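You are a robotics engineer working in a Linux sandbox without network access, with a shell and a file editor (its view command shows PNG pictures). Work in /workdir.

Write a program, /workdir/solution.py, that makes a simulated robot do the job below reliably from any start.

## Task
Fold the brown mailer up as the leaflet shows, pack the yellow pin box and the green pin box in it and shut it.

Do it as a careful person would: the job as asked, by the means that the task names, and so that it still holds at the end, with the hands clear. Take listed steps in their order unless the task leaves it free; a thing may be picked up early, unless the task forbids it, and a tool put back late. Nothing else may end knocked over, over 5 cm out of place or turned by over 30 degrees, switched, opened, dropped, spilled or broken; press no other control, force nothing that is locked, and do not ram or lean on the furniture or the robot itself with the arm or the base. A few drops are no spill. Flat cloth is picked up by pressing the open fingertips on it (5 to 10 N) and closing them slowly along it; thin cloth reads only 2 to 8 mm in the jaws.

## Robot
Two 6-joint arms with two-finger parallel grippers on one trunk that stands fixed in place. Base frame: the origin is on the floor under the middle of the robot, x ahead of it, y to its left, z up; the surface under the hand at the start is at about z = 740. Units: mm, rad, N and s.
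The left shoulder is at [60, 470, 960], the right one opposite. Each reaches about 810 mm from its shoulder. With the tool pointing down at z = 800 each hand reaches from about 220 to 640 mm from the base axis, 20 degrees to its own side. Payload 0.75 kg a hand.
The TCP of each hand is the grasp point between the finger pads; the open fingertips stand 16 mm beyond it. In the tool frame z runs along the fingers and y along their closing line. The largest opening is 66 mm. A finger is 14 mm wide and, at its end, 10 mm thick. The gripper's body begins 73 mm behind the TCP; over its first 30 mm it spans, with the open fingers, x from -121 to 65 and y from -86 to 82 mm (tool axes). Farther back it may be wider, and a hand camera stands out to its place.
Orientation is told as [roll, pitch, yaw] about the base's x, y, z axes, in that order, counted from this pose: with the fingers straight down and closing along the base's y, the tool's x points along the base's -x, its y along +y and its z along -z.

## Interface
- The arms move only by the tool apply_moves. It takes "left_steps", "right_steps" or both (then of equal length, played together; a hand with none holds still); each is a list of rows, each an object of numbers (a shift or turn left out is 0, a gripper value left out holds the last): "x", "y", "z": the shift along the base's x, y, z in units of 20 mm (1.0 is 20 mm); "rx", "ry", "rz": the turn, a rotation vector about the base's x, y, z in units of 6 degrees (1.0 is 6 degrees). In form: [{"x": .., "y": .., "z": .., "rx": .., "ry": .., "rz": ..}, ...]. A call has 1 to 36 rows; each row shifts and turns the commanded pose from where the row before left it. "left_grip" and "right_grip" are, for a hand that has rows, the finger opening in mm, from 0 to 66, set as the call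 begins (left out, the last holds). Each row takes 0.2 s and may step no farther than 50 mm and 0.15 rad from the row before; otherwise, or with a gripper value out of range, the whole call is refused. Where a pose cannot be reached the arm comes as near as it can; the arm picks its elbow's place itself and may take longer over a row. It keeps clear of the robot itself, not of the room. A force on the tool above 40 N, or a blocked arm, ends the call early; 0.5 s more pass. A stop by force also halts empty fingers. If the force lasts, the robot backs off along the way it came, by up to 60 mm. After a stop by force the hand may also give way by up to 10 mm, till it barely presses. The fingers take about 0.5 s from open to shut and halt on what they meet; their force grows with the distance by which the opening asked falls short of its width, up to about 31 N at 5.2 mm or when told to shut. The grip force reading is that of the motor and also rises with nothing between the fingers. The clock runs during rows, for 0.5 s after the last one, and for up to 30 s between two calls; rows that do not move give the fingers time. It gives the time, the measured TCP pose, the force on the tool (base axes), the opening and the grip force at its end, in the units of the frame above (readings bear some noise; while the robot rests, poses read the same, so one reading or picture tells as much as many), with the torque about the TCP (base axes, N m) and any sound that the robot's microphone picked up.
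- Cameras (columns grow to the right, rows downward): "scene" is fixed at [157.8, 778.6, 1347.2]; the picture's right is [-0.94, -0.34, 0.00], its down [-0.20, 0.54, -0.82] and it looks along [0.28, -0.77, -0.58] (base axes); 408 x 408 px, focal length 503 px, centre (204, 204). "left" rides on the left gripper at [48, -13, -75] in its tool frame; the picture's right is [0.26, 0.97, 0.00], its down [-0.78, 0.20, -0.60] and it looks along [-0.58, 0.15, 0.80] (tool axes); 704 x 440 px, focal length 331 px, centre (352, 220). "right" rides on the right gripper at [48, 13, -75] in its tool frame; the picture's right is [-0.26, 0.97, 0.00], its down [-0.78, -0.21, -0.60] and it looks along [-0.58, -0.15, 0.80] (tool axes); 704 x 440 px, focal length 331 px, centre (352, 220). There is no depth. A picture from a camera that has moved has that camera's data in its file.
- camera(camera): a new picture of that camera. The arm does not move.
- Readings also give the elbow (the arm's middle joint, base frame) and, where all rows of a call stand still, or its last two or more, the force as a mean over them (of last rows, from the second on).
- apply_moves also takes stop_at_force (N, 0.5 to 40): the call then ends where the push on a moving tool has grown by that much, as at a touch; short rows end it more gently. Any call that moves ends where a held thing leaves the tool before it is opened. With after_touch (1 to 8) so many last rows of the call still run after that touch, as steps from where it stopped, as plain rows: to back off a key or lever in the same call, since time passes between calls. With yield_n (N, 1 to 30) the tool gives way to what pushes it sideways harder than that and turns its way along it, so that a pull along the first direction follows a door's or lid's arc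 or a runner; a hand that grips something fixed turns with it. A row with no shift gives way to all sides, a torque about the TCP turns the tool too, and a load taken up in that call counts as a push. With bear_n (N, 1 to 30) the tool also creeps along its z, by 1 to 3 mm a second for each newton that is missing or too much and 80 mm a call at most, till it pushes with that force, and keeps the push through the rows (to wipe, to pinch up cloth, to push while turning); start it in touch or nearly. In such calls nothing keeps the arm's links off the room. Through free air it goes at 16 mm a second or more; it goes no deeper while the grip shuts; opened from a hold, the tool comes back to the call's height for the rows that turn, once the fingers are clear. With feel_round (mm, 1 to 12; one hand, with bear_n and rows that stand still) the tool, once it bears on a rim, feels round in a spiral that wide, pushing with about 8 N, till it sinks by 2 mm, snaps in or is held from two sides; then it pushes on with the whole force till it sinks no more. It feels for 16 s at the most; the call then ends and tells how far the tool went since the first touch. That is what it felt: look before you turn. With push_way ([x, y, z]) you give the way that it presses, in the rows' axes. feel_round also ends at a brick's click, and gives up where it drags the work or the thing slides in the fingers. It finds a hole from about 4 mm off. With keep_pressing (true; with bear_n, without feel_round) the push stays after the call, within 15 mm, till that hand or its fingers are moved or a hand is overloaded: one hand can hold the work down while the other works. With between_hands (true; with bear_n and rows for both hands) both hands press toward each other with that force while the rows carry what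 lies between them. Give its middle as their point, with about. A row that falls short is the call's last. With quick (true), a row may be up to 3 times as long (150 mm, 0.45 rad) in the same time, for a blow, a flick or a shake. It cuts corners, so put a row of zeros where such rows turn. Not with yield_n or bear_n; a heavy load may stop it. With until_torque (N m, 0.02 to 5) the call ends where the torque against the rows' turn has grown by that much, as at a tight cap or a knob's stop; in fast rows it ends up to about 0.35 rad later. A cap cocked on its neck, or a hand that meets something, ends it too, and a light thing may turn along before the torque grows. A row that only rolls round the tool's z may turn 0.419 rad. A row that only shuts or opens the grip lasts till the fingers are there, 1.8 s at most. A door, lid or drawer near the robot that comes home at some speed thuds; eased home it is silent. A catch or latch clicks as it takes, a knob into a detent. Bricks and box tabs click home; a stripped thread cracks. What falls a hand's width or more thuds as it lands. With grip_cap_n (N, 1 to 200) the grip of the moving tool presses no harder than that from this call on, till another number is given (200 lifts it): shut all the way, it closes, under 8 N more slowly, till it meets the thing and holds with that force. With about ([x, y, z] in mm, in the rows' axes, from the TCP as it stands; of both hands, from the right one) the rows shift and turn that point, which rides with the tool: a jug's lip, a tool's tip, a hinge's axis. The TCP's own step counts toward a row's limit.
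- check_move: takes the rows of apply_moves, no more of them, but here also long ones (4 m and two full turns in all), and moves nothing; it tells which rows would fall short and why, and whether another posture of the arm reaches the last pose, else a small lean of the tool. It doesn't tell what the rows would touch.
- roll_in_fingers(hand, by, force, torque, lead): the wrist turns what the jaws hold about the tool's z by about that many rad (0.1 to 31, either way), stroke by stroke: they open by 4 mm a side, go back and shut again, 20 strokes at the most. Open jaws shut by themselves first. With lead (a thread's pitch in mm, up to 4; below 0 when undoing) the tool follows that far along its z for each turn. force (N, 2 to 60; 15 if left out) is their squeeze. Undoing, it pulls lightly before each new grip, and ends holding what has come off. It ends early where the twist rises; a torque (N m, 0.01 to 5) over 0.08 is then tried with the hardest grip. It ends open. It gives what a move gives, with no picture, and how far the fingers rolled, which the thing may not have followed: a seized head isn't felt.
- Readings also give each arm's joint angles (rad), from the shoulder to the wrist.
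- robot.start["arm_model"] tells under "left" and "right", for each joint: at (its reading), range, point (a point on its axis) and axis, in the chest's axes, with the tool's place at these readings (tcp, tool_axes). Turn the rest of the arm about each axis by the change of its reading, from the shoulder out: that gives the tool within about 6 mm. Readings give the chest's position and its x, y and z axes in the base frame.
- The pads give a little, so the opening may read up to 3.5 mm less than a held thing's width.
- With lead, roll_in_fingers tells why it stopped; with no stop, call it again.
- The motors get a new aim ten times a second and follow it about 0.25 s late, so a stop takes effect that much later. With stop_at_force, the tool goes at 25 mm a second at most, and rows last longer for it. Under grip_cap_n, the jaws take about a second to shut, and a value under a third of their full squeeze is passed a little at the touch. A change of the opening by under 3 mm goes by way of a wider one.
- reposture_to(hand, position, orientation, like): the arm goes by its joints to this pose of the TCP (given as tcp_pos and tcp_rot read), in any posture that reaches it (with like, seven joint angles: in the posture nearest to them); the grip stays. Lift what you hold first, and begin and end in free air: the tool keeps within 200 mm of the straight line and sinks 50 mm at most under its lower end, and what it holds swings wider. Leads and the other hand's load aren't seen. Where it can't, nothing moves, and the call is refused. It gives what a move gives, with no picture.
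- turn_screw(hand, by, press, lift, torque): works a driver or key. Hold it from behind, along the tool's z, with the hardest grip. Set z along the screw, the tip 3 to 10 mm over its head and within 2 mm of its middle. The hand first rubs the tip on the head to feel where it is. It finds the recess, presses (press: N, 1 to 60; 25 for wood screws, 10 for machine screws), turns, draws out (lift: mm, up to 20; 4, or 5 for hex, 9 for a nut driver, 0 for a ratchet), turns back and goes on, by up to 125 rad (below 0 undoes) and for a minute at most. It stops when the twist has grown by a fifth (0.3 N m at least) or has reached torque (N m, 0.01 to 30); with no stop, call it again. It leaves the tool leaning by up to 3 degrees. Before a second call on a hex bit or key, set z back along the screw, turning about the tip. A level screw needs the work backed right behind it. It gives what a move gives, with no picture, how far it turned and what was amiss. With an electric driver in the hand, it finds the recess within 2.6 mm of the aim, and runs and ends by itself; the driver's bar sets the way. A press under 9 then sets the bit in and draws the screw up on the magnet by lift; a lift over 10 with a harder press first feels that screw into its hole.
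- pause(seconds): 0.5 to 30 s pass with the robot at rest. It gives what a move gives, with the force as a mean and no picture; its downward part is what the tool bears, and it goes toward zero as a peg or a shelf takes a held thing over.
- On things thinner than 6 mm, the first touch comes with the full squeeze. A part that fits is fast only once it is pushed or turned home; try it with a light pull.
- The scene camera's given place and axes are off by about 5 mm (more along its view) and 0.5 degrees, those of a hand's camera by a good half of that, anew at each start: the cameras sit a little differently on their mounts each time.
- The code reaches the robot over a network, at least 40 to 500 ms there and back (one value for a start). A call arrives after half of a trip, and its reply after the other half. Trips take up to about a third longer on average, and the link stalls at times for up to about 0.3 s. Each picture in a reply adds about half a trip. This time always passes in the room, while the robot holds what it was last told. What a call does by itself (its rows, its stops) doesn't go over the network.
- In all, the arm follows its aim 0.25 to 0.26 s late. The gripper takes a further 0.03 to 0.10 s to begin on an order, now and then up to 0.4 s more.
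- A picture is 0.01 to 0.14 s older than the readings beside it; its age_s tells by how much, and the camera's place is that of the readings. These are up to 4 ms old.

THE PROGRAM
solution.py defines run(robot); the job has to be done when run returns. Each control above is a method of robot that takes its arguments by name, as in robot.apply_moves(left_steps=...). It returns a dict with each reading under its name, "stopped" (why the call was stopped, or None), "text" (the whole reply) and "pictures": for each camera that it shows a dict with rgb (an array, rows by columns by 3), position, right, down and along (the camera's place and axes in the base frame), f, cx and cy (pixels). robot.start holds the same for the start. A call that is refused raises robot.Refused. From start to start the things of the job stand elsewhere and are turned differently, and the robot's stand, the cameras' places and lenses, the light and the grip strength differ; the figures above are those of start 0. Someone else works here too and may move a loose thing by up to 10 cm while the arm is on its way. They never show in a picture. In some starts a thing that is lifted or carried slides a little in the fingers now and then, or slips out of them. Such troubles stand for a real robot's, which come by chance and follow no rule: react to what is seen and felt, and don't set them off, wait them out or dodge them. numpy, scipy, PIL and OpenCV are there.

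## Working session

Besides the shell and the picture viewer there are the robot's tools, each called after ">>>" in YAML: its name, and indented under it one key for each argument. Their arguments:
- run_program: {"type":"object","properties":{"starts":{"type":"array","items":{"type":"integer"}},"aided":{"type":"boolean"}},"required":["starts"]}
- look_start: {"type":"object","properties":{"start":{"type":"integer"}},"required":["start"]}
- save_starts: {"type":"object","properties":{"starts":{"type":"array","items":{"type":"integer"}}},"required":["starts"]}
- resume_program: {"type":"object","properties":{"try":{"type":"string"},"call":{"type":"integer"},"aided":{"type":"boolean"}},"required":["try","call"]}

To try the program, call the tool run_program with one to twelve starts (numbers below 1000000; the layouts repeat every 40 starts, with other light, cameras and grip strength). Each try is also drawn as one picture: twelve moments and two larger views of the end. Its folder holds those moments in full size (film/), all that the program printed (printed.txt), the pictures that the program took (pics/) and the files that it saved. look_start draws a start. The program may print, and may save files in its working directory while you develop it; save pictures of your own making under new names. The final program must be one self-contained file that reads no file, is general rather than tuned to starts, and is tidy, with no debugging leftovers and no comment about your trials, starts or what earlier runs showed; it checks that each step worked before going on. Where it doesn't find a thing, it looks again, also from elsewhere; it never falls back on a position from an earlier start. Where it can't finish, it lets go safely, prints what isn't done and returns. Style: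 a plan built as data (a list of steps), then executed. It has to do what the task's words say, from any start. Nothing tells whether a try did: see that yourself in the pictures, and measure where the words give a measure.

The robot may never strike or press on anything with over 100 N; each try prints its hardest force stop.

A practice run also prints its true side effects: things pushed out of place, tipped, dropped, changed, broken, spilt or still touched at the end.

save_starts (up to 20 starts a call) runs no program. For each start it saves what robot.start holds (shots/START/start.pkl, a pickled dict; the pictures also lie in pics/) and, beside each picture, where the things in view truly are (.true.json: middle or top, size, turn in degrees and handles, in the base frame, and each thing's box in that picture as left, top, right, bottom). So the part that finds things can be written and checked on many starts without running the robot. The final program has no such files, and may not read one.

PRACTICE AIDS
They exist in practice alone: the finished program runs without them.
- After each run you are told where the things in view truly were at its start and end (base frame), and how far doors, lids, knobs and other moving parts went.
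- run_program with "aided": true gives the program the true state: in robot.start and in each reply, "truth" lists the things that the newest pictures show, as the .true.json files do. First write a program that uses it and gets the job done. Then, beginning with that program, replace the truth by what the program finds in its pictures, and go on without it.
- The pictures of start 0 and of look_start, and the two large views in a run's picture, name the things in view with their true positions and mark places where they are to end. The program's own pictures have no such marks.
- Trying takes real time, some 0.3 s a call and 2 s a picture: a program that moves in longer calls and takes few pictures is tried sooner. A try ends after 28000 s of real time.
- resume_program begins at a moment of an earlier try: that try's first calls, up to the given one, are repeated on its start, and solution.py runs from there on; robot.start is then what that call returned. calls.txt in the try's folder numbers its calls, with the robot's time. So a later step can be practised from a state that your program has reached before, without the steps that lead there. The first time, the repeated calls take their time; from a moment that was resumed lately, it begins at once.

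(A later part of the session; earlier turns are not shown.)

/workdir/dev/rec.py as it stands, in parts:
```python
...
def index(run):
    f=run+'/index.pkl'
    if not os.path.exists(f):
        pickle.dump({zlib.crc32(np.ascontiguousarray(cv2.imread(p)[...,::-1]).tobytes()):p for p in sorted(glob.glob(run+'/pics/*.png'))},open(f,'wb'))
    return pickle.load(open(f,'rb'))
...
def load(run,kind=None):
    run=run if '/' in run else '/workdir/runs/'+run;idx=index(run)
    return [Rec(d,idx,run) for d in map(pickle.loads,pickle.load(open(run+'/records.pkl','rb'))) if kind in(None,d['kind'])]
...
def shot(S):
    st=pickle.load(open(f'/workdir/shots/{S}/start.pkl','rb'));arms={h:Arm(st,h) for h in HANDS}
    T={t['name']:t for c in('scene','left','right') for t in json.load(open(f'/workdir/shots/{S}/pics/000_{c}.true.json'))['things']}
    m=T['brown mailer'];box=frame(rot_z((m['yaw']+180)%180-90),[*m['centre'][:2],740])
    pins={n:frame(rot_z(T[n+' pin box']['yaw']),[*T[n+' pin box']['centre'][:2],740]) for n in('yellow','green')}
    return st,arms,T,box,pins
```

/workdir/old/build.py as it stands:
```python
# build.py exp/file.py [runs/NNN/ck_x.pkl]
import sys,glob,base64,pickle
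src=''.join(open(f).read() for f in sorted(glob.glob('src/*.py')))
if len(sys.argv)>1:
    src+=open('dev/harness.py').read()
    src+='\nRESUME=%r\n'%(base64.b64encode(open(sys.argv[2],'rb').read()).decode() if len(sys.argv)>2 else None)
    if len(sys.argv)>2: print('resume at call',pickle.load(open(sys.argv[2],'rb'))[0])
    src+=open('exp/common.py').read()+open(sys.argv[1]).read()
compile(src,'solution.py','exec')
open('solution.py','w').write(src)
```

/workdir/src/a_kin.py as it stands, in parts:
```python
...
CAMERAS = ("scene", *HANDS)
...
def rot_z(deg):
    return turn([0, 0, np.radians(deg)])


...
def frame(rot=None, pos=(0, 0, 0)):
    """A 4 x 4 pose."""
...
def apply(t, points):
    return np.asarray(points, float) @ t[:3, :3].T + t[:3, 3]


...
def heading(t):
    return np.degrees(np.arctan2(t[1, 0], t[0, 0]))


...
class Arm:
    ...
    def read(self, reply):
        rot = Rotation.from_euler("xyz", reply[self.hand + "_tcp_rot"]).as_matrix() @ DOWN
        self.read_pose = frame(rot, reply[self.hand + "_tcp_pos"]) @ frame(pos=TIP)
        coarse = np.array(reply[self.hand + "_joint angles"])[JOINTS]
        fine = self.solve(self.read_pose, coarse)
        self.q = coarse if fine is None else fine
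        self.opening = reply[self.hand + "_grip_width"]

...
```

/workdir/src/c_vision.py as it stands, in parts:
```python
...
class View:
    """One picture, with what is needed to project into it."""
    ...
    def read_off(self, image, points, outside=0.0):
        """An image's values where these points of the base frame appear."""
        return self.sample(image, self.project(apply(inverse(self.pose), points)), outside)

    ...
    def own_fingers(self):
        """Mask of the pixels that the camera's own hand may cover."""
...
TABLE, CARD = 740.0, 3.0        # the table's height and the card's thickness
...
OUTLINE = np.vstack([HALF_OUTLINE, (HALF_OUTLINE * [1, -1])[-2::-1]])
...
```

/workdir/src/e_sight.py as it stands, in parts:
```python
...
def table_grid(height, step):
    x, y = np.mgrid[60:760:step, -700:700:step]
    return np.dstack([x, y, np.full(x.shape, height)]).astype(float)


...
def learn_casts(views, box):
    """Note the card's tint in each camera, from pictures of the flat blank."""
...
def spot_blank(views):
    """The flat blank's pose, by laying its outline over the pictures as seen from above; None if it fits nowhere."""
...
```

View /tmp/v14.png

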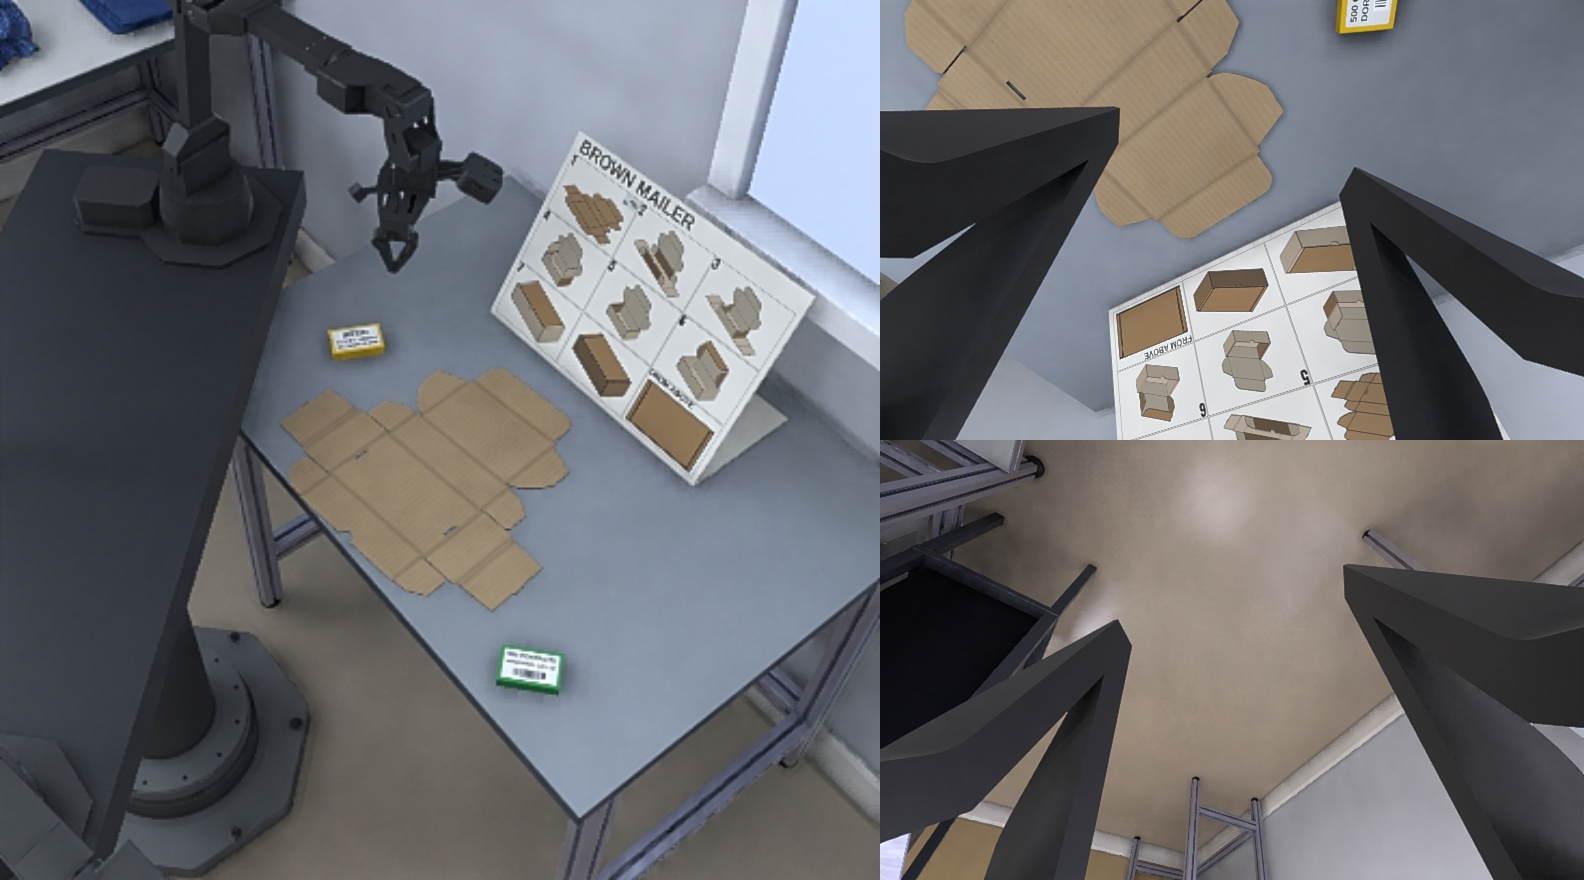

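```bash
cd /workdir && cat dev/pre.py && python - <<'E'
import pickle,numpy as np
R=pickle.load(open('dev/feas.pkl','rb'))
for c in [(340,-20,0),(400,-20,0),(360,-20,0),(340,100,-15),(360,100,-15),(360,100,0),(400,60,0),(420,60,0),(440,40,15),(440,60,0),(460,40,0),(460,80,0),(360,40,0),(380,40,-15),(380,60,-15),(400,60,-30)]:
    print(c,'d=%d'%((c[0]+c[1])*.7071-228),' | '.join('%d:%s'%(k,'ok' if v[0]>.08 else '%.2f %s'%v) for k,v in R[c].items() if v[0]<=.08))
E
```

```text
import sys,pickle,glob
sys.path.insert(0,'dev');import shape
exec(''.join(open(f).read() for f in sorted(glob.glob('src/*.py'))))
np.set_printoptions(precision=2,suppress=True,linewidth=200)
st=pickle.load(open('shots/38/start.pkl','rb'));A={h:Arm(st,h) for h in HANDS}
ang=shape.ang
def clear(*a,**k): return shape.clear(globals(),*a,**k)
def chain(h,box,poses,seed=None):
    """follow poses (mailer frame) from home; list of joint vectors or None"""
    a=A[h];q=a.home.copy() if seed is None else seed;last=a.forward(q)[0];out=[]
    for T in poses:
        g=gap(last,box@T);n=int(max(np.linalg.norm(g[:3])/30,np.linalg.norm(g[3:])/.12))+1;r=q
        for s in np.arange(1,n+1)/n:
            r2=a.solve(moved(last,g*s),r)
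            if r2 is None or abs(r2-r).max()>.7: r=None;break
            r=r2
        out.append(r)
        if r is not None: q,last=r,box@T
    return out
def margin(h,q):
    if q is None: return 'X'
    m=np.minimum(q-Arm.LOWER,Arm.UPPER-q);j=m.argmin();return 'j%d:%.2f'%(j,m[j])
def BOX(x,y,hd=0): return frame(rot_z(hd),(x,y,740))
def mind(h,T,w,angles,names):
    P=np.vstack([apply(T,shape.fingers(w)),apply(T,shape.body(h))]);G=globals()
    return {k:shape.panel_dist(G,P,shape.LONG[k],angles).min() for k in names}
def tablegap(h,T): return apply(T,shape.body(h))[:,2].min()
(340, -20, 0) d=-1 5:-0.09 r shelf crease_front | 8:-0.01 l shelf fold_ear | 9:-0.01 r shelf fold_ear
(400, -20, 0) d=40 4:-0.10 r j1 pry | 5:0.04 r shelf crease_front | 8:-0.01 l shelf fold_ear | 9:-0.01 r shelf fold_ear | 17:0.05 l j1 tuck_lid_in
(360, -20, 0) d=12 5:-0.09 r shelf crease_front | 8:-0.01 l shelf fold_ear | 9:-0.01 r shelf fold_ear
(340, 100, -15) d=83 5:-1.00 r pry | 8:-0.01 l shelf fold_ear | 9:-0.11 r shelf fold_ear | 10:-0.14 r shelf fold_side_wall | 11:0.00 l j5 fold_side_wall | 15:0.03 r shelf hold_front | 17:-1.00 r tuck_lid_in | 18:-1.00 r press_lid_home
(360, 100, -15) d=97 4:0.03 r j1 pry | 5:-1.00 r pry | 9:-0.11 r shelf fold_ear | 10:-0.13 r shelf fold_side_wall | 11:-0.02 l j5 fold_side_wall | 17:-1.00 r tuck_lid_in | 18:-1.00 r press_lid_home
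(360, 100, 0) d=97 4:-1.00 r pry | 5:-1.00 r pry | 8:-0.01 l shelf fold_ear | 9:-0.01 r shelf fold_ear | 17:-1.00 r tuck_lid_in | 18:-1.00 r press_lid_home
(400, 60, 0) d=97 4:-1.00 r pry | 5:-1.00 r pry | 8:-0.01 l shelf fold_ear | 9:-0.01 r shelf fold_ear | 17:-1.00 r tuck_lid_in | 18:-1.00 r press_lid_home
(420, 60, 0) d=111 4:-1.00 r pry | 5:-1.00 r pry | 7:0.06 r j1 fold_ear | 17:-1.00 r tuck_lid_in | 18:-1.00 r press_lid_home
(440, 40, 15) d=111 4:-1.00 r pry | 5:-0.03 r j1 pry | 6:0.06 r j1 hold_back | 7:-1.00 r fold_ear | 8:0.00 l shelf fold_ear | 16:-1.00 r bend_wing | 17:-1.00 r tuck_lid_in | 18:-1.00 r press_lid_home
(440, 60, 0) d=125 4:-1.00 r pry | 5:-1.00 r pry | 7:-0.01 r j1 fold_ear | 10:0.04 r j1 fold_side_wall | 17:-1.00 r tuck_lid_in | 18:-1.00 r press_lid_home
(460, 40, 0) d=125 4:-1.00 l press_down | 5:-1.00 r pry | 6:0.04 l j1 fold_ear | 7:-0.07 r j1 fold_ear | 10:0.06 r j1 fold_side_wall | 17:-1.00 r tuck_lid_in | 18:-1.00 r press_lid_home
(460, 80, 0) d=153 4:-1.00 r pry | 5:-1.00 r pry | 6:0.07 l j1 fold_ear | 7:-0.17 r j1 fold_ear | 10:-1.00 r fold_side_wall | 17:-1.00 r tuck_lid_in | 18:-1.00 r press_lid_home
(360, 40, 0) d=54 4:-0.10 r j1 pry | 5:-0.09 r shelf crease_front | 8:-0.01 l shelf fold_ear | 9:-0.01 r shelf fold_ear | 17:-1.00 r tuck_lid_in
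(380, 40, -15) d=68 4:-0.11 l j1 press_down | 5:-1.00 r pry | 6:0.02 l j1 fold_ear | 9:-0.10 r shelf fold_ear | 10:0.06 r j5 fold_side_wall | 17:-1.00 r tuck_lid_in
(380, 60, -15) d=83 4:-0.03 l j1 press_down | 5:-1.00 r pry | 6:0.04 l j1 fold_ear | 9:-0.10 r shelf fold_ear | 10:0.07 r shelf fold_side_wall | 11:0.06 l j5 fold_side_wall | 17:-1.00 r tuck_lid_in | 18:-1.00 r press_lid_home
(400, 60, -30) d=97 4:-1.00 l press_down | 5:-1.00 r pry | 6:-1.00 l fold_ear | 7:-0.04 r j5 fold_ear | 9:-0.11 r shelf fold_ear | 10:-0.12 r j5 fold_side_wall | 11:-0.22 l j5 fold_side_wall | 14:-1.00 r bend_tuck | 15:-1.00 l bend_wing | 17:-1.00 r tuck_lid_in | 18:-1.00 r press_lid_home
```

```bash
cd /workdir && python - <<'E'
import pickle,numpy as np
R=pickle.load(open('dev/feas.pkl','rb'))
for c in [(x,y,h) for x,y in((340,-80),(340,-100),(360,-80),(360,-100),(380,-80),(380,-100),(400,-60),(400,-80),(400,-100),(420,-60),(420,-80),(440,-60)) for h in (-15,0,15)]:
    print(c,'d=%d'%((c[0]-c[1])*.7071-228),' | '.join('%d:%s'%(k,'ok' if v[0]>.08 else '%.2f %s'%v) for k,v in R[c].items() if v[0]<=.08))
E
```

```text
(340, -80, -15) d=68 4:-1.00 l press_down | 5:-0.15 r j5 crease_front | 6:-0.04 l j1 fold_ear | 7:-0.01 r j5 fold_ear | 8:-0.01 l shelf fold_ear | 9:-0.11 r shelf fold_ear | 10:-0.24 r j5 fold_side_wall | 11:0.01 r shelf fold_side_wall | 15:0.03 r shelf hold_front | 17:-1.00 l tuck_lid_in
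(340, -80, 0) d=68 4:0.07 l j1 press_down | 5:-0.09 r shelf crease_front | 8:-0.01 l shelf fold_ear | 9:-0.01 r shelf fold_ear
(340, -80, 15) d=68 4:-0.10 l shelf press_down | 5:-0.09 r shelf crease_front | 8:-0.11 l shelf fold_ear | 9:-0.01 r shelf fold_ear | 10:0.01 l shelf fold_side_wall | 11:-0.14 l shelf fold_side_wall | 14:0.03 l shelf hold_front | 16:0.03 l shelf hold_front
(340, -100, -15) d=83 4:-1.00 l press_down | 5:-0.15 r j5 crease_front | 6:-0.10 l j1 fold_ear | 7:-0.03 r j5 fold_ear | 8:-0.01 l shelf fold_ear | 9:-0.11 r shelf fold_ear | 10:-0.26 r j5 fold_side_wall | 11:0.01 r shelf fold_side_wall | 15:0.03 r shelf hold_front | 17:-1.00 l tuck_lid_in
(340, -100, 0) d=83 4:0.00 l j1 press_down | 5:-0.09 r shelf crease_front | 8:-0.01 l shelf fold_ear | 9:-0.01 r shelf fold_ear | 17:0.05 l j1 tuck_lid_in
(340, -100, 15) d=83 4:-0.10 l shelf press_down | 5:-0.09 r shelf crease_front | 8:-0.11 l shelf fold_ear | 9:-0.01 r shelf fold_ear | 10:0.00 r j5 fold_side_wall | 11:-0.14 l shelf fold_side_wall | 14:0.03 l shelf hold_front | 16:0.03 l shelf hold_front
(360, -80, -15) d=83 4:-1.00 l press_down | 5:-0.10 r j5 crease_front | 6:-0.14 l j1 fold_ear | 7:0.05 r j5 fold_ear | 9:-0.11 r shelf fold_ear | 10:-0.15 r j5 fold_side_wall | 17:-1.00 l tuck_lid_in
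(360, -80, 0) d=83 4:-0.01 l j1 press_down | 5:-0.09 r shelf crease_front | 8:-0.01 l shelf fold_ear | 9:-0.01 r shelf fold_ear | 17:0.04 l j1 tuck_lid_in
(360, -80, 15) d=83 4:-0.14 r j1 crease_back | 5:-0.09 r shelf crease_front | 8:-0.11 l shelf fold_ear | 10:0.03 r j5 fold_side_wall | 11:-0.13 l shelf fold_side_wall
(360, -100, -15) d=97 4:-1.00 l press_down | 5:-0.10 r j5 crease_front | 6:-0.24 l j1 fold_ear | 7:0.04 r j5 fold_ear | 9:-0.11 r shelf fold_ear | 10:-0.16 r j5 fold_side_wall | 11:0.07 l j1 fold_side_wall | 17:-1.00 l tuck_lid_in
(360, -100, 0) d=97 4:-0.11 l j1 press_down | 5:-0.09 r shelf crease_front | 8:-0.01 l shelf fold_ear | 9:-0.01 r shelf fold_ear | 17:-0.02 l j1 tuck_lid_in
(360, -100, 15) d=97 4:-0.11 r j1 crease_back | 5:-0.09 r shelf crease_front | 8:-0.11 l shelf fold_ear | 10:-0.02 r j5 fold_side_wall | 11:-0.13 l shelf fold_side_wall
(380, -80, -15) d=97 4:-1.00 l press_down | 5:-0.09 r shelf crease_front | 6:-0.12 l j1 fold_ear | 9:-0.10 r shelf fold_ear | 10:-0.07 r j5 fold_side_wall | 17:-0.15 l j1 tuck_lid_in
(380, -80, 0) d=97 4:-0.15 l j1 press_down | 5:-0.09 r shelf crease_front | 8:-0.01 l shelf fold_ear | 9:-0.01 r shelf fold_ear | 17:-0.04 l j1 tuck_lid_in
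(380, -80, 15) d=97 4:-1.00 r crease_back | 5:-0.09 r shelf crease_front | 7:0.06 r j1 fold_ear | 8:-0.10 l shelf fold_ear | 10:0.01 r j5 fold_side_wall | 11:0.07 l shelf fold_side_wall
(380, -100, -15) d=111 4:-1.00 l press_down | 5:-0.09 r shelf crease_front | 6:-0.20 l j1 fold_ear | 9:-0.10 r shelf fold_ear | 10:-0.07 r j5 fold_side_wall | 11:-0.00 l j1 fold_side_wall | 15:0.06 l j1 bend_wing | 17:-1.00 l tuck_lid_in
(380, -100, 0) d=111 4:-1.00 l press_down | 5:-0.09 r shelf crease_front | 8:-0.01 l shelf fold_ear | 9:-0.01 r shelf fold_ear | 11:0.04 l j1 fold_side_wall | 17:-0.12 l j1 tuck_lid_in
(380, -100, 15) d=111 4:-1.00 r crease_back | 5:-0.09 r shelf crease_front | 7:0.07 r j1 fold_ear | 8:-0.10 l shelf fold_ear | 10:-0.04 r j5 fold_side_wall | 11:0.04 l j1 fold_side_wall
(400, -60, -15) d=97 4:-1.00 l press_down | 5:-0.03 r j5 crease_front | 6:-0.26 l j1 fold_ear | 9:-0.01 r shelf fold_ear | 10:0.02 r j5 fold_side_wall | 17:-1.00 l tuck_lid_in
(400, -60, 0) d=97 4:-1.00 l press_down | 5:0.04 r shelf crease_front | 8:-0.01 l shelf fold_ear | 9:-0.01 r shelf fold_ear | 17:-0.06 l j1 tuck_lid_in
(400, -60, 15) d=97 4:-1.00 r pry | 5:-0.01 r shelf crease_front | 7:-0.04 r j1 fold_ear | 8:-0.01 l shelf fold_ear | 10:0.04 r j5 fold_side_wall
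(400, -80, -15) d=111 4:-1.00 l press_down | 5:-0.03 r j5 crease_front | 6:-1.00 l fold_ear | 9:-0.01 r shelf fold_ear | 10:0.01 r j5 fold_side_wall | 11:0.04 l j1 fold_side_wall | 15:0.02 l j1 bend_wing | 17:-1.00 l tuck_lid_in
(400, -80, 0) d=111 4:-1.00 l press_down | 5:0.04 r shelf crease_front | 8:-0.01 l shelf fold_ear | 9:-0.01 r shelf fold_ear | 17:-0.15 l j1 tuck_lid_in
(400, -80, 15) d=111 4:-1.00 r pry | 5:-0.01 r shelf crease_front | 7:-0.02 r j1 fold_ear | 8:-0.01 l shelf fold_ear | 10:-0.00 r j5 fold_side_wall
(400, -100, -15) d=125 4:-1.00 l press_down | 5:-0.02 r j5 crease_front | 6:-1.00 l fold_ear | 7:0.07 l j1 hold_back | 9:-0.01 r shelf fold_ear | 10:0.01 r j5 fold_side_wall | 11:-1.00 l fold_side_wall | 15:-0.08 l j1 bend_wing | 17:-1.00 l tuck_lid_in
(400, -100, 0) d=125 4:-1.00 l press_down | 5:0.04 r shelf crease_front | 6:0.06 l j1 fold_ear | 8:-0.01 l shelf fold_ear | 9:-0.01 r shelf fold_ear | 11:-0.06 l j1 fold_side_wall | 17:-1.00 l tuck_lid_in
(400, -100, 15) d=125 4:-0.14 r j1 pry | 5:-0.01 r shelf crease_front | 7:-0.00 r j1 fold_ear | 8:-0.01 l shelf fold_ear | 10:-0.05 r j5 fold_side_wall | 11:-0.05 l j1 fold_side_wall
(420, -60, -15) d=111 4:-1.00 l press_down | 5:0.01 r j5 crease_front | 6:-1.00 l fold_ear | 9:-0.01 r shelf fold_ear | 11:0.08 l j1 fold_side_wall | 15:-0.05 l j1 bend_wing | 17:-1.00 l tuck_lid_in
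(420, -60, 0) d=111 4:-1.00 l press_down | 6:0.06 l j1 fold_ear | 17:-0.19 l j1 tuck_lid_in
(420, -60, 15) d=111 4:-1.00 r pry | 7:-0.11 r j1 fold_ear | 8:-0.01 l shelf fold_ear | 10:0.03 r j5 fold_side_wall | 17:-1.00 r tuck_lid_in
(420, -80, -15) d=125 4:-1.00 l press_down | 5:0.02 r j5 crease_front | 6:-1.00 l fold_ear | 7:0.04 l j1 hold_back | 9:-0.01 r shelf fold_ear | 11:-0.06 l j1 fold_side_wall | 15:-1.00 l bend_wing | 17:-1.00 l tuck_lid_in
(420, -80, 0) d=125 4:-1.00 l press_down | 6:0.03 l j1 fold_ear | 11:0.00 l j1 fold_side_wall | 17:-1.00 l tuck_lid_in
(420, -80, 15) d=125 4:-1.00 r pry | 7:-0.13 r j1 fold_ear | 8:-0.01 l shelf fold_ear | 10:-0.02 r j5 fold_side_wall | 11:0.02 l j1 fold_side_wall
(440, -60, -15) d=125 4:-1.00 l press_down | 5:0.06 r j5 crease_front | 6:-1.00 l fold_ear | 7:0.01 l j1 hold_back | 9:0.00 r shelf fold_ear | 11:-0.02 l j1 fold_side_wall | 15:-1.00 l bend_wing | 17:-1.00 l tuck_lid_in
(440, -60, 0) d=125 4:-0.14 l j1 press_down | 6:-0.01 l j1 fold_ear | 11:0.04 l j1 fold_side_wall | 17:-1.00 l tuck_lid_in
(440, -60, 15) d=125 4:-1.00 r pry | 7:-1.00 r fold_ear | 8:0.00 l shelf fold_ear | 10:0.02 r j5 fold_side_wall | 11:0.06 l j1 fold_side_wall | 17:-1.00 r tuck_lid_in
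```

```bash
cd /workdir && cp -r src old/src_066 && cat dev/rec.py | head -50; cat dev/build.py; ls dev; sed -n 1,200p dev/harness*.py 2>/dev/null | head -150
```

```text
# exec(open('dev/rec.py').read()) -> load(run) gives records with real View objects
import sys,pickle,glob,zlib,time,os,json
exec(compile(''.join(open(f).read() for f in sorted(glob.glob('/workdir/src/*.py'))),'/tmp/plain.py','exec'))
open('/tmp/plain.py','w').write(''.join(open(f).read() for f in sorted(glob.glob('/workdir/src/*.py'))))
np.set_printoptions(precision=1,suppress=True,linewidth=200)
_h=open('/workdir/dev/harness.py').read()
exec(_h[_h.index('SHORT ='):_h.index('def caller')]);exec(_h[_h.index('def fmt'):_h.index('JOB = None')])
def index(run):
    f=run+'/index.pkl'
    if not os.path.exists(f):
        pickle.dump({zlib.crc32(np.ascontiguousarray(cv2.imread(p)[...,::-1]).tobytes()):p for p in sorted(glob.glob(run+'/pics/*.png'))},open(f,'wb'))
    return pickle.load(open(f,'rb'))
CASTS={}
class Rec:
    def __init__(s,d,idx,run): s.__dict__.update(d);s.idx=idx;s.states=d['views'];del s.views;s.run=run
    def get(s):
        arms={}
        for h,d in s.arms.items(): a=arms[h]=Arm.__new__(Arm);a.__dict__.update(d)
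        out=[]
        for d in s.states:
            v=View.__new__(View);v.__dict__.update(d);v.file=s.idx[d['sum']];v.arm=arms.get(d['hand'])
            v.name=d.get('name',d['hand']);v.casts=d.get('casts') or CASTS.setdefault(s.run,{})
            v.take(np.ascontiguousarray(cv2.imread(v.file)[...,::-1]));out.append(v)
        return out
    @property
    def tbox(s): return s.shift@true_box(s)
    @property
    def tang(s): return {**s.angles,**true_angles(s)}
def load(run,kind=None):
    run=run if '/' in run else '/workdir/runs/'+run;idx=index(run)
    return [Rec(d,idx,run) for d in map(pickle.loads,pickle.load(open(run+'/records.pkl','rb'))) if kind in(None,d['kind'])]
def draw(v,box,angles,col=(0,255,0),im=None):
    im=v.rgb[...,::-1].copy() if im is None else im;C=inverse(v.pose)@box
    for n,c in PANELS.items():
        P=apply(C@panel_pose(n,angles),np.c_[c,np.full(len(c),1.5)])
        if P[:,2].min()>5: cv2.polylines(im,[np.round(v.project(P)*16).astype(np.int32)],True,col,1,cv2.LINE_AA,4)
    return im
def sheet(ims,cols,out='/workdir/dev/s.png',sc=1,labels=None):
    ims=[cv2.resize(i[::-1,::-1] if i.shape[1]==704 else i,None,fx=sc,fy=sc,interpolation=cv2.INTER_AREA) for i in ims]
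    H=max(i.shape[0] for i in ims);W=max(i.shape[1] for i in ims);S=np.zeros((-(-len(ims)//cols)*H,cols*W,3),np.uint8)
    for k,i in enumerate(ims):
        if i.ndim==2: i=np.dstack([i]*3)
        i=i.copy()
        if labels: cv2.putText(i,str(labels[k]),(4,14),0,.5,(0,255,255),1)
        S[k//cols*H:k//cols*H+i.shape[0],k%cols*W:k%cols*W+i.shape[1]]=i
    cv2.imwrite(out,S)
def shot(S):
    st=pickle.load(open(f'/workdir/shots/{S}/start.pkl','rb'));arms={h:Arm(st,h) for h in HANDS}
    T={t['name']:t for c in('scene','left','right') for t in json.load(open(f'/workdir/shots/{S}/pics/000_{c}.true.json'))['things']}
    m=T['brown mailer'];box=frame(rot_z((m['yaw']+180)%180-90),[*m['centre'][:2],740])
# build.py [MODE [STOP [runs/NNN/ck_x.pkl]]]   MODE: truth | see ; no args: the plain program
import sys,glob,base64,pickle
src=''.join(open(f).read() for f in sorted(glob.glob('src/*.py')))
if len(sys.argv)>1:
    ck=sys.argv[3] if len(sys.argv)>3 else None
    src+='\nMODE=%r;STOP=%d\n'%(sys.argv[1],int(sys.argv[2]) if len(sys.argv)>2 else 99)
    src+=open('dev/harness.py').read()
    src+='\nRESUME=%r\n'%(base64.b64encode(open(ck,'rb').read()).decode() if ck else None)
    if ck: print('resume at call',pickle.load(open(ck,'rb'))[0])
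compile(src,'solution.py','exec')
open('solution.py','w').write(src)
V.pkl
base.py
br.sh
build.py
cal1.pkl
cal1.py
cal2.py
cal3.py
cal4.py
dry.py
evalm.py
feas.pkl
feas.py
fing.py
fing2.py
fing3.py
flap.py
fr.py
fr2.py
geo.py
grip_view.py
harness.py
kin.py
last.sh
layout.py
layout2.py
lg.sh
m.png
m0.png
m12.png
m24.png
m36.png
mont.py
mont2.py
ortho.png
plot.py
pre.py
reach.py
rec.py
rect.py
s.png
s2.png
shape.py
sheet.py
shelf.py
stiff.py
t_cal.py
vis0.py


# ================================================================== development harness
import pickle, base64, sys, time, traceback, zlib
np.set_printoptions(precision=1, suppress=True, linewidth=200)
LOG = open("log.txt", "w"); BRIEF = open("brief.txt", "w")
def log(*a): print(*a, file=LOG, flush=True)
def brief(*a): print(*a, file=BRIEF, flush=True); log("==", *a)
def fmt(v, d=0): return "(" + ",".join("%.*f" % (d, x + 0.) for x in v).replace("-0,", "0,") + ")"
JOB = None

class Spy:
    def __init__(self, robot, n=0):
        self.r, self.n, self.start, self.Refused = robot, n, robot.start, robot.Refused
        self.truth = {t["name"]: t for t in robot.start.get("truth", [])}
        self.fresh = set(self.truth); self.last = robot.start
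    def __getattr__(self, name):
        f = getattr(self.r, name)
        def call(**kw):
            self.n += 1
            r = f(**kw)
            self.last = {**self.last, **r}
            if r.get("heard"): (log if r["heard"] == "click" or "click" in str(r["heard"]) else brief)("#%d HEARD" % self.n, r["heard"])
            if name == "pause": log("#%d pause" % self.n, {k: v for k, v in r.items() if "force" in k and "grasp" not in k or not k.startswith(("left_", "right_", "chest", "pictures", "truth", "text"))})
            if r.get("stopped"): (log if "left the tool" in r["stopped"] else brief)("#%d STOP" % self.n, r["stopped"][:70])
            new = {t["name"]: t for t in r.get("truth", [])}
            self.truth.update(new); self.fresh = set(new)
            return r
        return call

SHORT = {"front wall": "F", "back wall": "B", "lid": "L", "tuck flap": "T", "left front ear": "lfe", "right front ear": "rfe",
         "left back ear": "lbe", "right back ear": "rbe", "left outer wall": "lo", "left wall top": "lt", "left inner wall": "li",
         "right outer wall": "ro", "right wall top": "rt", "right inner wall": "ri", "left lid wing": "lw", "right lid wing": "rw"}
def true_angles(spy): return {k: spy.truth["brown mailer " + k]["now"] for k in SHORT if "brown mailer " + k in spy.truth}
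def angle_text(a, spy=None):
    return " ".join("%s%s=%.0f" % ("?" if spy and "brown mailer " + k not in spy.fresh else "", SHORT[k], a[k]) for k in SHORT if abs(a.get(k, 0)) > 1.5)
def truth_text(spy):
    m = spy.truth.get("brown mailer")
    return angle_text(true_angles(spy), spy) + (" M=%s/%d/%s" % (fmt(m["centre"]), m["yaw"] + 90, m["tilt"]) if m else "")
def true_box(spy):
    T = spy.truth; m = T["brown mailer"]; yaws = [m["yaw"] + 90]
    for n, off in (("front wall", -90), ("back wall", 90), ("left outer wall", 0), ("right outer wall", 180)):
        if "brown mailer " + n in spy.fresh:
            a = T["brown mailer " + n]["axis"]; yaws.append(np.degrees(np.arctan2(a[1], a[0])) + off)
    return frame(rot_z(np.mean((np.array(yaws) + 90) % 180 - 90)), [m["centre"][0], m["centre"][1], 740])
def true_pin(spy, name):
    t = spy.truth[name + " pin box"]
    return frame(rot_z(t["yaw"]), (t["centre"][0], t["centre"][1], t["foot_top_z"][0]))

def caller():
    f = [x for x in traceback.extract_stack() if x.filename.endswith("solution.py") and x.name not in ("move", "play", "_send", "_call", "call", "grip", "caller", "pinch", "carry", "logged_call", "bear")]
    return "%s:%d" % (f[-1].name, f[-1].lineno)
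_call = Hands._call
def logged_call(self, **k):
    r = _call(self, **k)
    if JOB and JOB.box is not None:
        inv = inverse(JOB.box); s = ""
        for h, a in self.arms.items():
            if h + "_steps" in k: s += " %s%s e%s F%s w%.0f" % (h[0].upper(), fmt((inv @ a.pose)[:3, 3]), fmt(inv[:3, :3] @ (a.pose[:3, 3] - a.goal_pose[:3, 3])), fmt(inv[:3, :3] @ self.robot.last[h + "_force"]), a.opening)
        log("#%d %s%s | %s" % (self.robot.n, caller(), s, truth_text(self.robot)))
    return r
Hands._call = logged_call

def arm_state(job): return {h: dict(a.__dict__) for h, a in job.arms.items()}
def view_state(v):
    d = {k: x for k, x in v.__dict__.items() if k in ("focal", "centre", "given", "q", "opening", "on_tool")}
    d.update(sum=zlib.crc32(np.ascontiguousarray(v.rgb).tobytes()), hand=v.arm and v.arm.hand, name=v.name, casts=dict(v.casts))
    return d
RECORDS = []
def record(kind, views, **more):
    spy = JOB.hands.robot
    RECORDS.append(pickle.dumps(dict(kind=kind, n=spy.n, views=[view_state(v) for v in views], arms=arm_state(JOB), truth=dict(spy.truth), fresh=set(spy.fresh), shift=JOB.shift, box=JOB.box, angles=dict(JOB.angles), **more)))
    pickle.dump(RECORDS, open("records.pkl", "wb"))

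def checkpoint(k, job):
    spy = job.hands.robot
    state = {a: b for a, b in job.__dict__.items() if a not in ("hands", "arms")}; state["casts"] = job.hands.casts
    pickle.dump((spy.n, k, state, arm_state(job), spy.truth), open("ck_%02d.pkl" % k, "wb"))

def restore(robot):
    n, k, state, arms, truth = pickle.loads(base64.b64decode(RESUME))
    job = Job.__new__(Job); job.hands = Hands.__new__(Hands); job.hands.arms = job.arms = {}
    job.__dict__.update(state)
    for h, d in arms.items():
        a = job.arms[h] = Arm.__new__(Arm); a.__dict__.update(d); a.read(robot.start); a.servo_cov[:6, :6] += np.diag(a.aim_doubt) * 20
    job.hands.clicks = 0; job.hands.casts = job.casts; job.hands.robot = Spy(robot, n); job.hands.reply = robot.start
    truth.update(job.hands.robot.truth); job.hands.robot.truth = truth
    return k, job

real = {n: globals().get(n) for n in ("fit_mailer", "spot_pin", "survey", "get_clear", "bring")}
def fit_mailer(views, box, angles, unsure):
    spy = JOB.hands.robot; record("mailer", views, unsure=dict(unsure), prior=(box, dict(angles)))
    if "truth" in MODE: return Fit(JOB.shift @ true_box(spy), {**angles, **true_angles(spy)}, 1)
    b, a, q = fit = real["fit_mailer"](views, box, angles, unsure)
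    if spy.truth:
        e = gap(JOB.shift @ true_box(spy), b); ta = true_angles(spy)
        bad = " ".join("%s:%.0f/%.0f" % (SHORT[k], a[k], ta[k]) for k in ta if abs(a[k] - ta[k]) > (4 if k.endswith(("t wall", "k wall")) else 16) and "brown mailer " + k in spy.fresh)
        (brief if abs(e[:2]).max() > 6 or abs(e[5]) > .05 or bad or q < .8 else log)("#%d fit err %s %.1f q%.2f %s" % (spy.n, fmt(e[:2], 1), np.degrees(e[5]), q, bad))
    else: (brief if q < .8 else log)("#%d fit %s %.1f q%.2f %s" % (spy.n, fmt(b[:3, 3]), heading(b), q, angle_text(a)))
    return fit
def spot_pin(views, name, floor):
    spy = JOB.hands.robot; record("pin", views, name=name, floor=floor)
    p = real["spot_pin"](views, name, floor)
    if p is None: brief("#%d no %s pin" % (spy.n, name))
    elif name + " pin box" in spy.truth:
        t = JOB.shift @ true_pin(spy, name); e = (p - t)[:2, 3]; h = (heading(p) - heading(t) + 90) % 180 - 90
        (brief if abs(e).max() > 15 or abs(h) > 8 else log)("#%d %s pin err %s %.0f" % (spy.n, name, fmt(e), h))
    else: log("#%d %s pin %s %.0f" % (spy.n, name, fmt(p[:3, 3]), heading(p)))
    return p
def survey(job):
    views = real["survey"](job); spy = job.hands.robot
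    if spy.truth:
        B = true_box(spy); job.shift = frame(pos=(job.box - B)[:3, 3]); log("survey shift", fmt(gap(B, job.box)[:3], 1), "%.1f" % (heading(job.box) - heading(B)), *[fmt(np.degrees(a.offset), 1) for a in job.arms.values()])
    record("survey", views)
    return views
PLAN[3] = PLAN[3]._replace(action=survey)
TRIES = [0]
def counted(f):
    def g(*a): TRIES[0] += 1; return f(*a)
    return g
PLAN = [s._replace(action=counted(s.action)) for s in PLAN]
def get_clear(job):
    e = sys.exc_info()[1]
    if e: brief("#%d TROUBLE" % job.hands.robot.n, str(e)[:90], [("%s:%d" % (x.name, x.lineno)) for x in traceback.extract_tb(e.__traceback__) if x.name not in ("move", "play", "_send", "carry_out", "trace", "g")], truth_text(job.hands.robot))
    real["get_clear"](job)

def run(robot):
    global JOB
    if RESUME: first, JOB = restore(robot)
    else: first, JOB = 0, Job(Spy(robot)); JOB.shift = np.eye(4)
    spy = JOB.hands.robot
    for k in range(first, min(len(PLAN), STOP)):
        checkpoint(k, JOB); n = spy.n; TRIES[0] = 0
        try: carry_out(JOB, PLAN[k])
        except Trouble as e:
            brief("FAILED", k, PLAN[k].title, e); print("FAILED", k, PLAN[k].title, e); break
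        if spy.n > n: (brief if TRIES[0] > 1 or k in (17, 18) else log)("%d %s #%d t%.0f x%d" % (k, PLAN[k].title[-18:], spy.n, spy.last["time"], TRIES[0]), truth_text(spy) or angle_text(JOB.angles))
    else:
        if STOP < len(PLAN): checkpoint(STOP, JOB)
        print("DONE")
```

```bash
cd /workdir && sed -n 50,60p dev/rec.py && cat >> src/e_sight.py <<'E'


def spot_edge(views, box):
    """The table's edge, if it runs through the space in front of the robot: a frame with x pointing onto the table."""
    points = table_grid(TABLE, 10)[19:50, 42:98].reshape(-1, 3)
    outline = apply(box, np.c_[OUTLINE, np.zeros(len(OUTLINE))])[:, :2].astype(np.float32)
    points = points[[cv2.pointPolygonTest(outline, tuple(point[:2]), True) < -15 for point in points]]
    floor = np.zeros(len(points))
    for view in views:      # the floor is warmer in tint than the table
        warm = np.clip((view.tint[..., 0] - view.casts[view.name][0] + 0.38) / 0.1, -1, 1)
        floor += view.read_off(warm * (view.light > 55) * (1 - view.own_fingers()), points)
    best, edge = 100, None
    for angle in range(-70, 71, 2):
        order = np.argsort(points @ rot_z(angle)[:, 0])
        cut_off = np.cumsum(np.clip(floor, -1, 1)[order])
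        if cut_off.max() > best:
            best, edge = cut_off.max(), frame(rot_z(angle), points[order[cut_off.argmax()]])
    return edge
E
cat > /tmp/t.py <<'E'
exec(open('dev/rec.py').read())
import inspect
s=open('src/e_sight.py').read();exec(s[s.index('def spot_edge'):].replace('100, None','-9, None').replace('return edge','return edge,best'))
for S in range(40):
    r=shot(S);views=[x for x in r if isinstance(x,list)][0];box=[x for x in r if isinstance(x,np.ndarray)][0]
    b=spot_blank(views);learn_casts(views,b);e,sc=spot_edge(views,b)
    print(S,'%.0f'%sc,'h%.0f'%heading(e),'off %.0f'%(e[:3,0]@e[:3,3]),end=' | ')
E
python /tmp/t.py
```

```text
    m=T['brown mailer'];box=frame(rot_z((m['yaw']+180)%180-90),[*m['centre'][:2],740])
    pins={n:frame(rot_z(T[n+' pin box']['yaw']),[*T[n+' pin box']['centre'][:2],740]) for n in('yellow','green')}
    return st,arms,T,box,pinsTraceback (most recent call last):
  File "/tmp/t.py", line 5, in <module>
    r=shot(S);views=[x for x in r if isinstance(x,list)][0];box=[x for x in r if isinstance(x,np.ndarray)][0]
                    ~~~~~~~~~~~~~~~~~~~~~~~~~~~~~~~~~~~~^^^
IndexError: list index out of range
```

```bash
cd /workdir && cat > /tmp/t.py <<'E'
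exec(open('dev/rec.py').read())
s=open('src/e_sight.py').read();exec(s[s.index('def spot_edge'):].replace('100, None','-9, None').replace('return edge','return edge,best'))
for S in range(40):
    st,arms,T,box,pins=shot(S);casts={};views=[View(st['pictures'][n],arms,n,casts) for n in CAMERAS]
    b=spot_blank(views);learn_casts(views,b);e,sc=spot_edge(views,b)
    print(S,'%.0f'%sc,'h%.0f'%heading(e),'off %.0f'%(e[:3,0]@e[:3,3]),end=' | ')
E
python /tmp/t.py
```

```text
0 -1 h0 off 250 | 1 4 h-18 off 173 | 2 -1 h-70 off -168 | 3 -1 h-70 off -168 | 4 -1 h0 off 250 | 5 -1 h-70 off -168 | 6 -1 h-70 off -168 | 7 -0 h0 off 250 | 8 5 h-70 off -141 | 9 -1 h-70 off -168 | 10 -1 h-70 off -168 | 11 -1 h-70 off -168 | 12 -1 h-70 off -168 | 13 -0 h0 off 250 | 14 414 h44 off 217 | 15 -1 h-70 off -168 | 16 -1 h-70 off -168 | 17 -1 h0 off 250 | 18 -1 h-70 off -168 | 19 -1 h0 off 250 | 20 5 h-70 off -151 | 21 7 h-68 off -131 | 22 -0 h0 off 250 | 23 5 h-70 off -155 | 24 0 h0 off 250 | 25 0 h-70 off -168 | 26 -1 h-70 off -168 | 27 -1 h-70 off -168 | 28 -1 h-70 off -168 | 29 -1 h-70 off -168 | 30 16 h-2 off 247 | 31 0 h0 off 250 | 32 -1 h-70 off -168 | 33 0 h-70 off -168 | 34 -1 h-70 off -168 | 35 -1 h-70 off -168 | 36 -0 h0 off 250 | 37 0 h-70 off -168 | 38 -1 h0 off 250 | 39 0 h24 off 252 | 
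```

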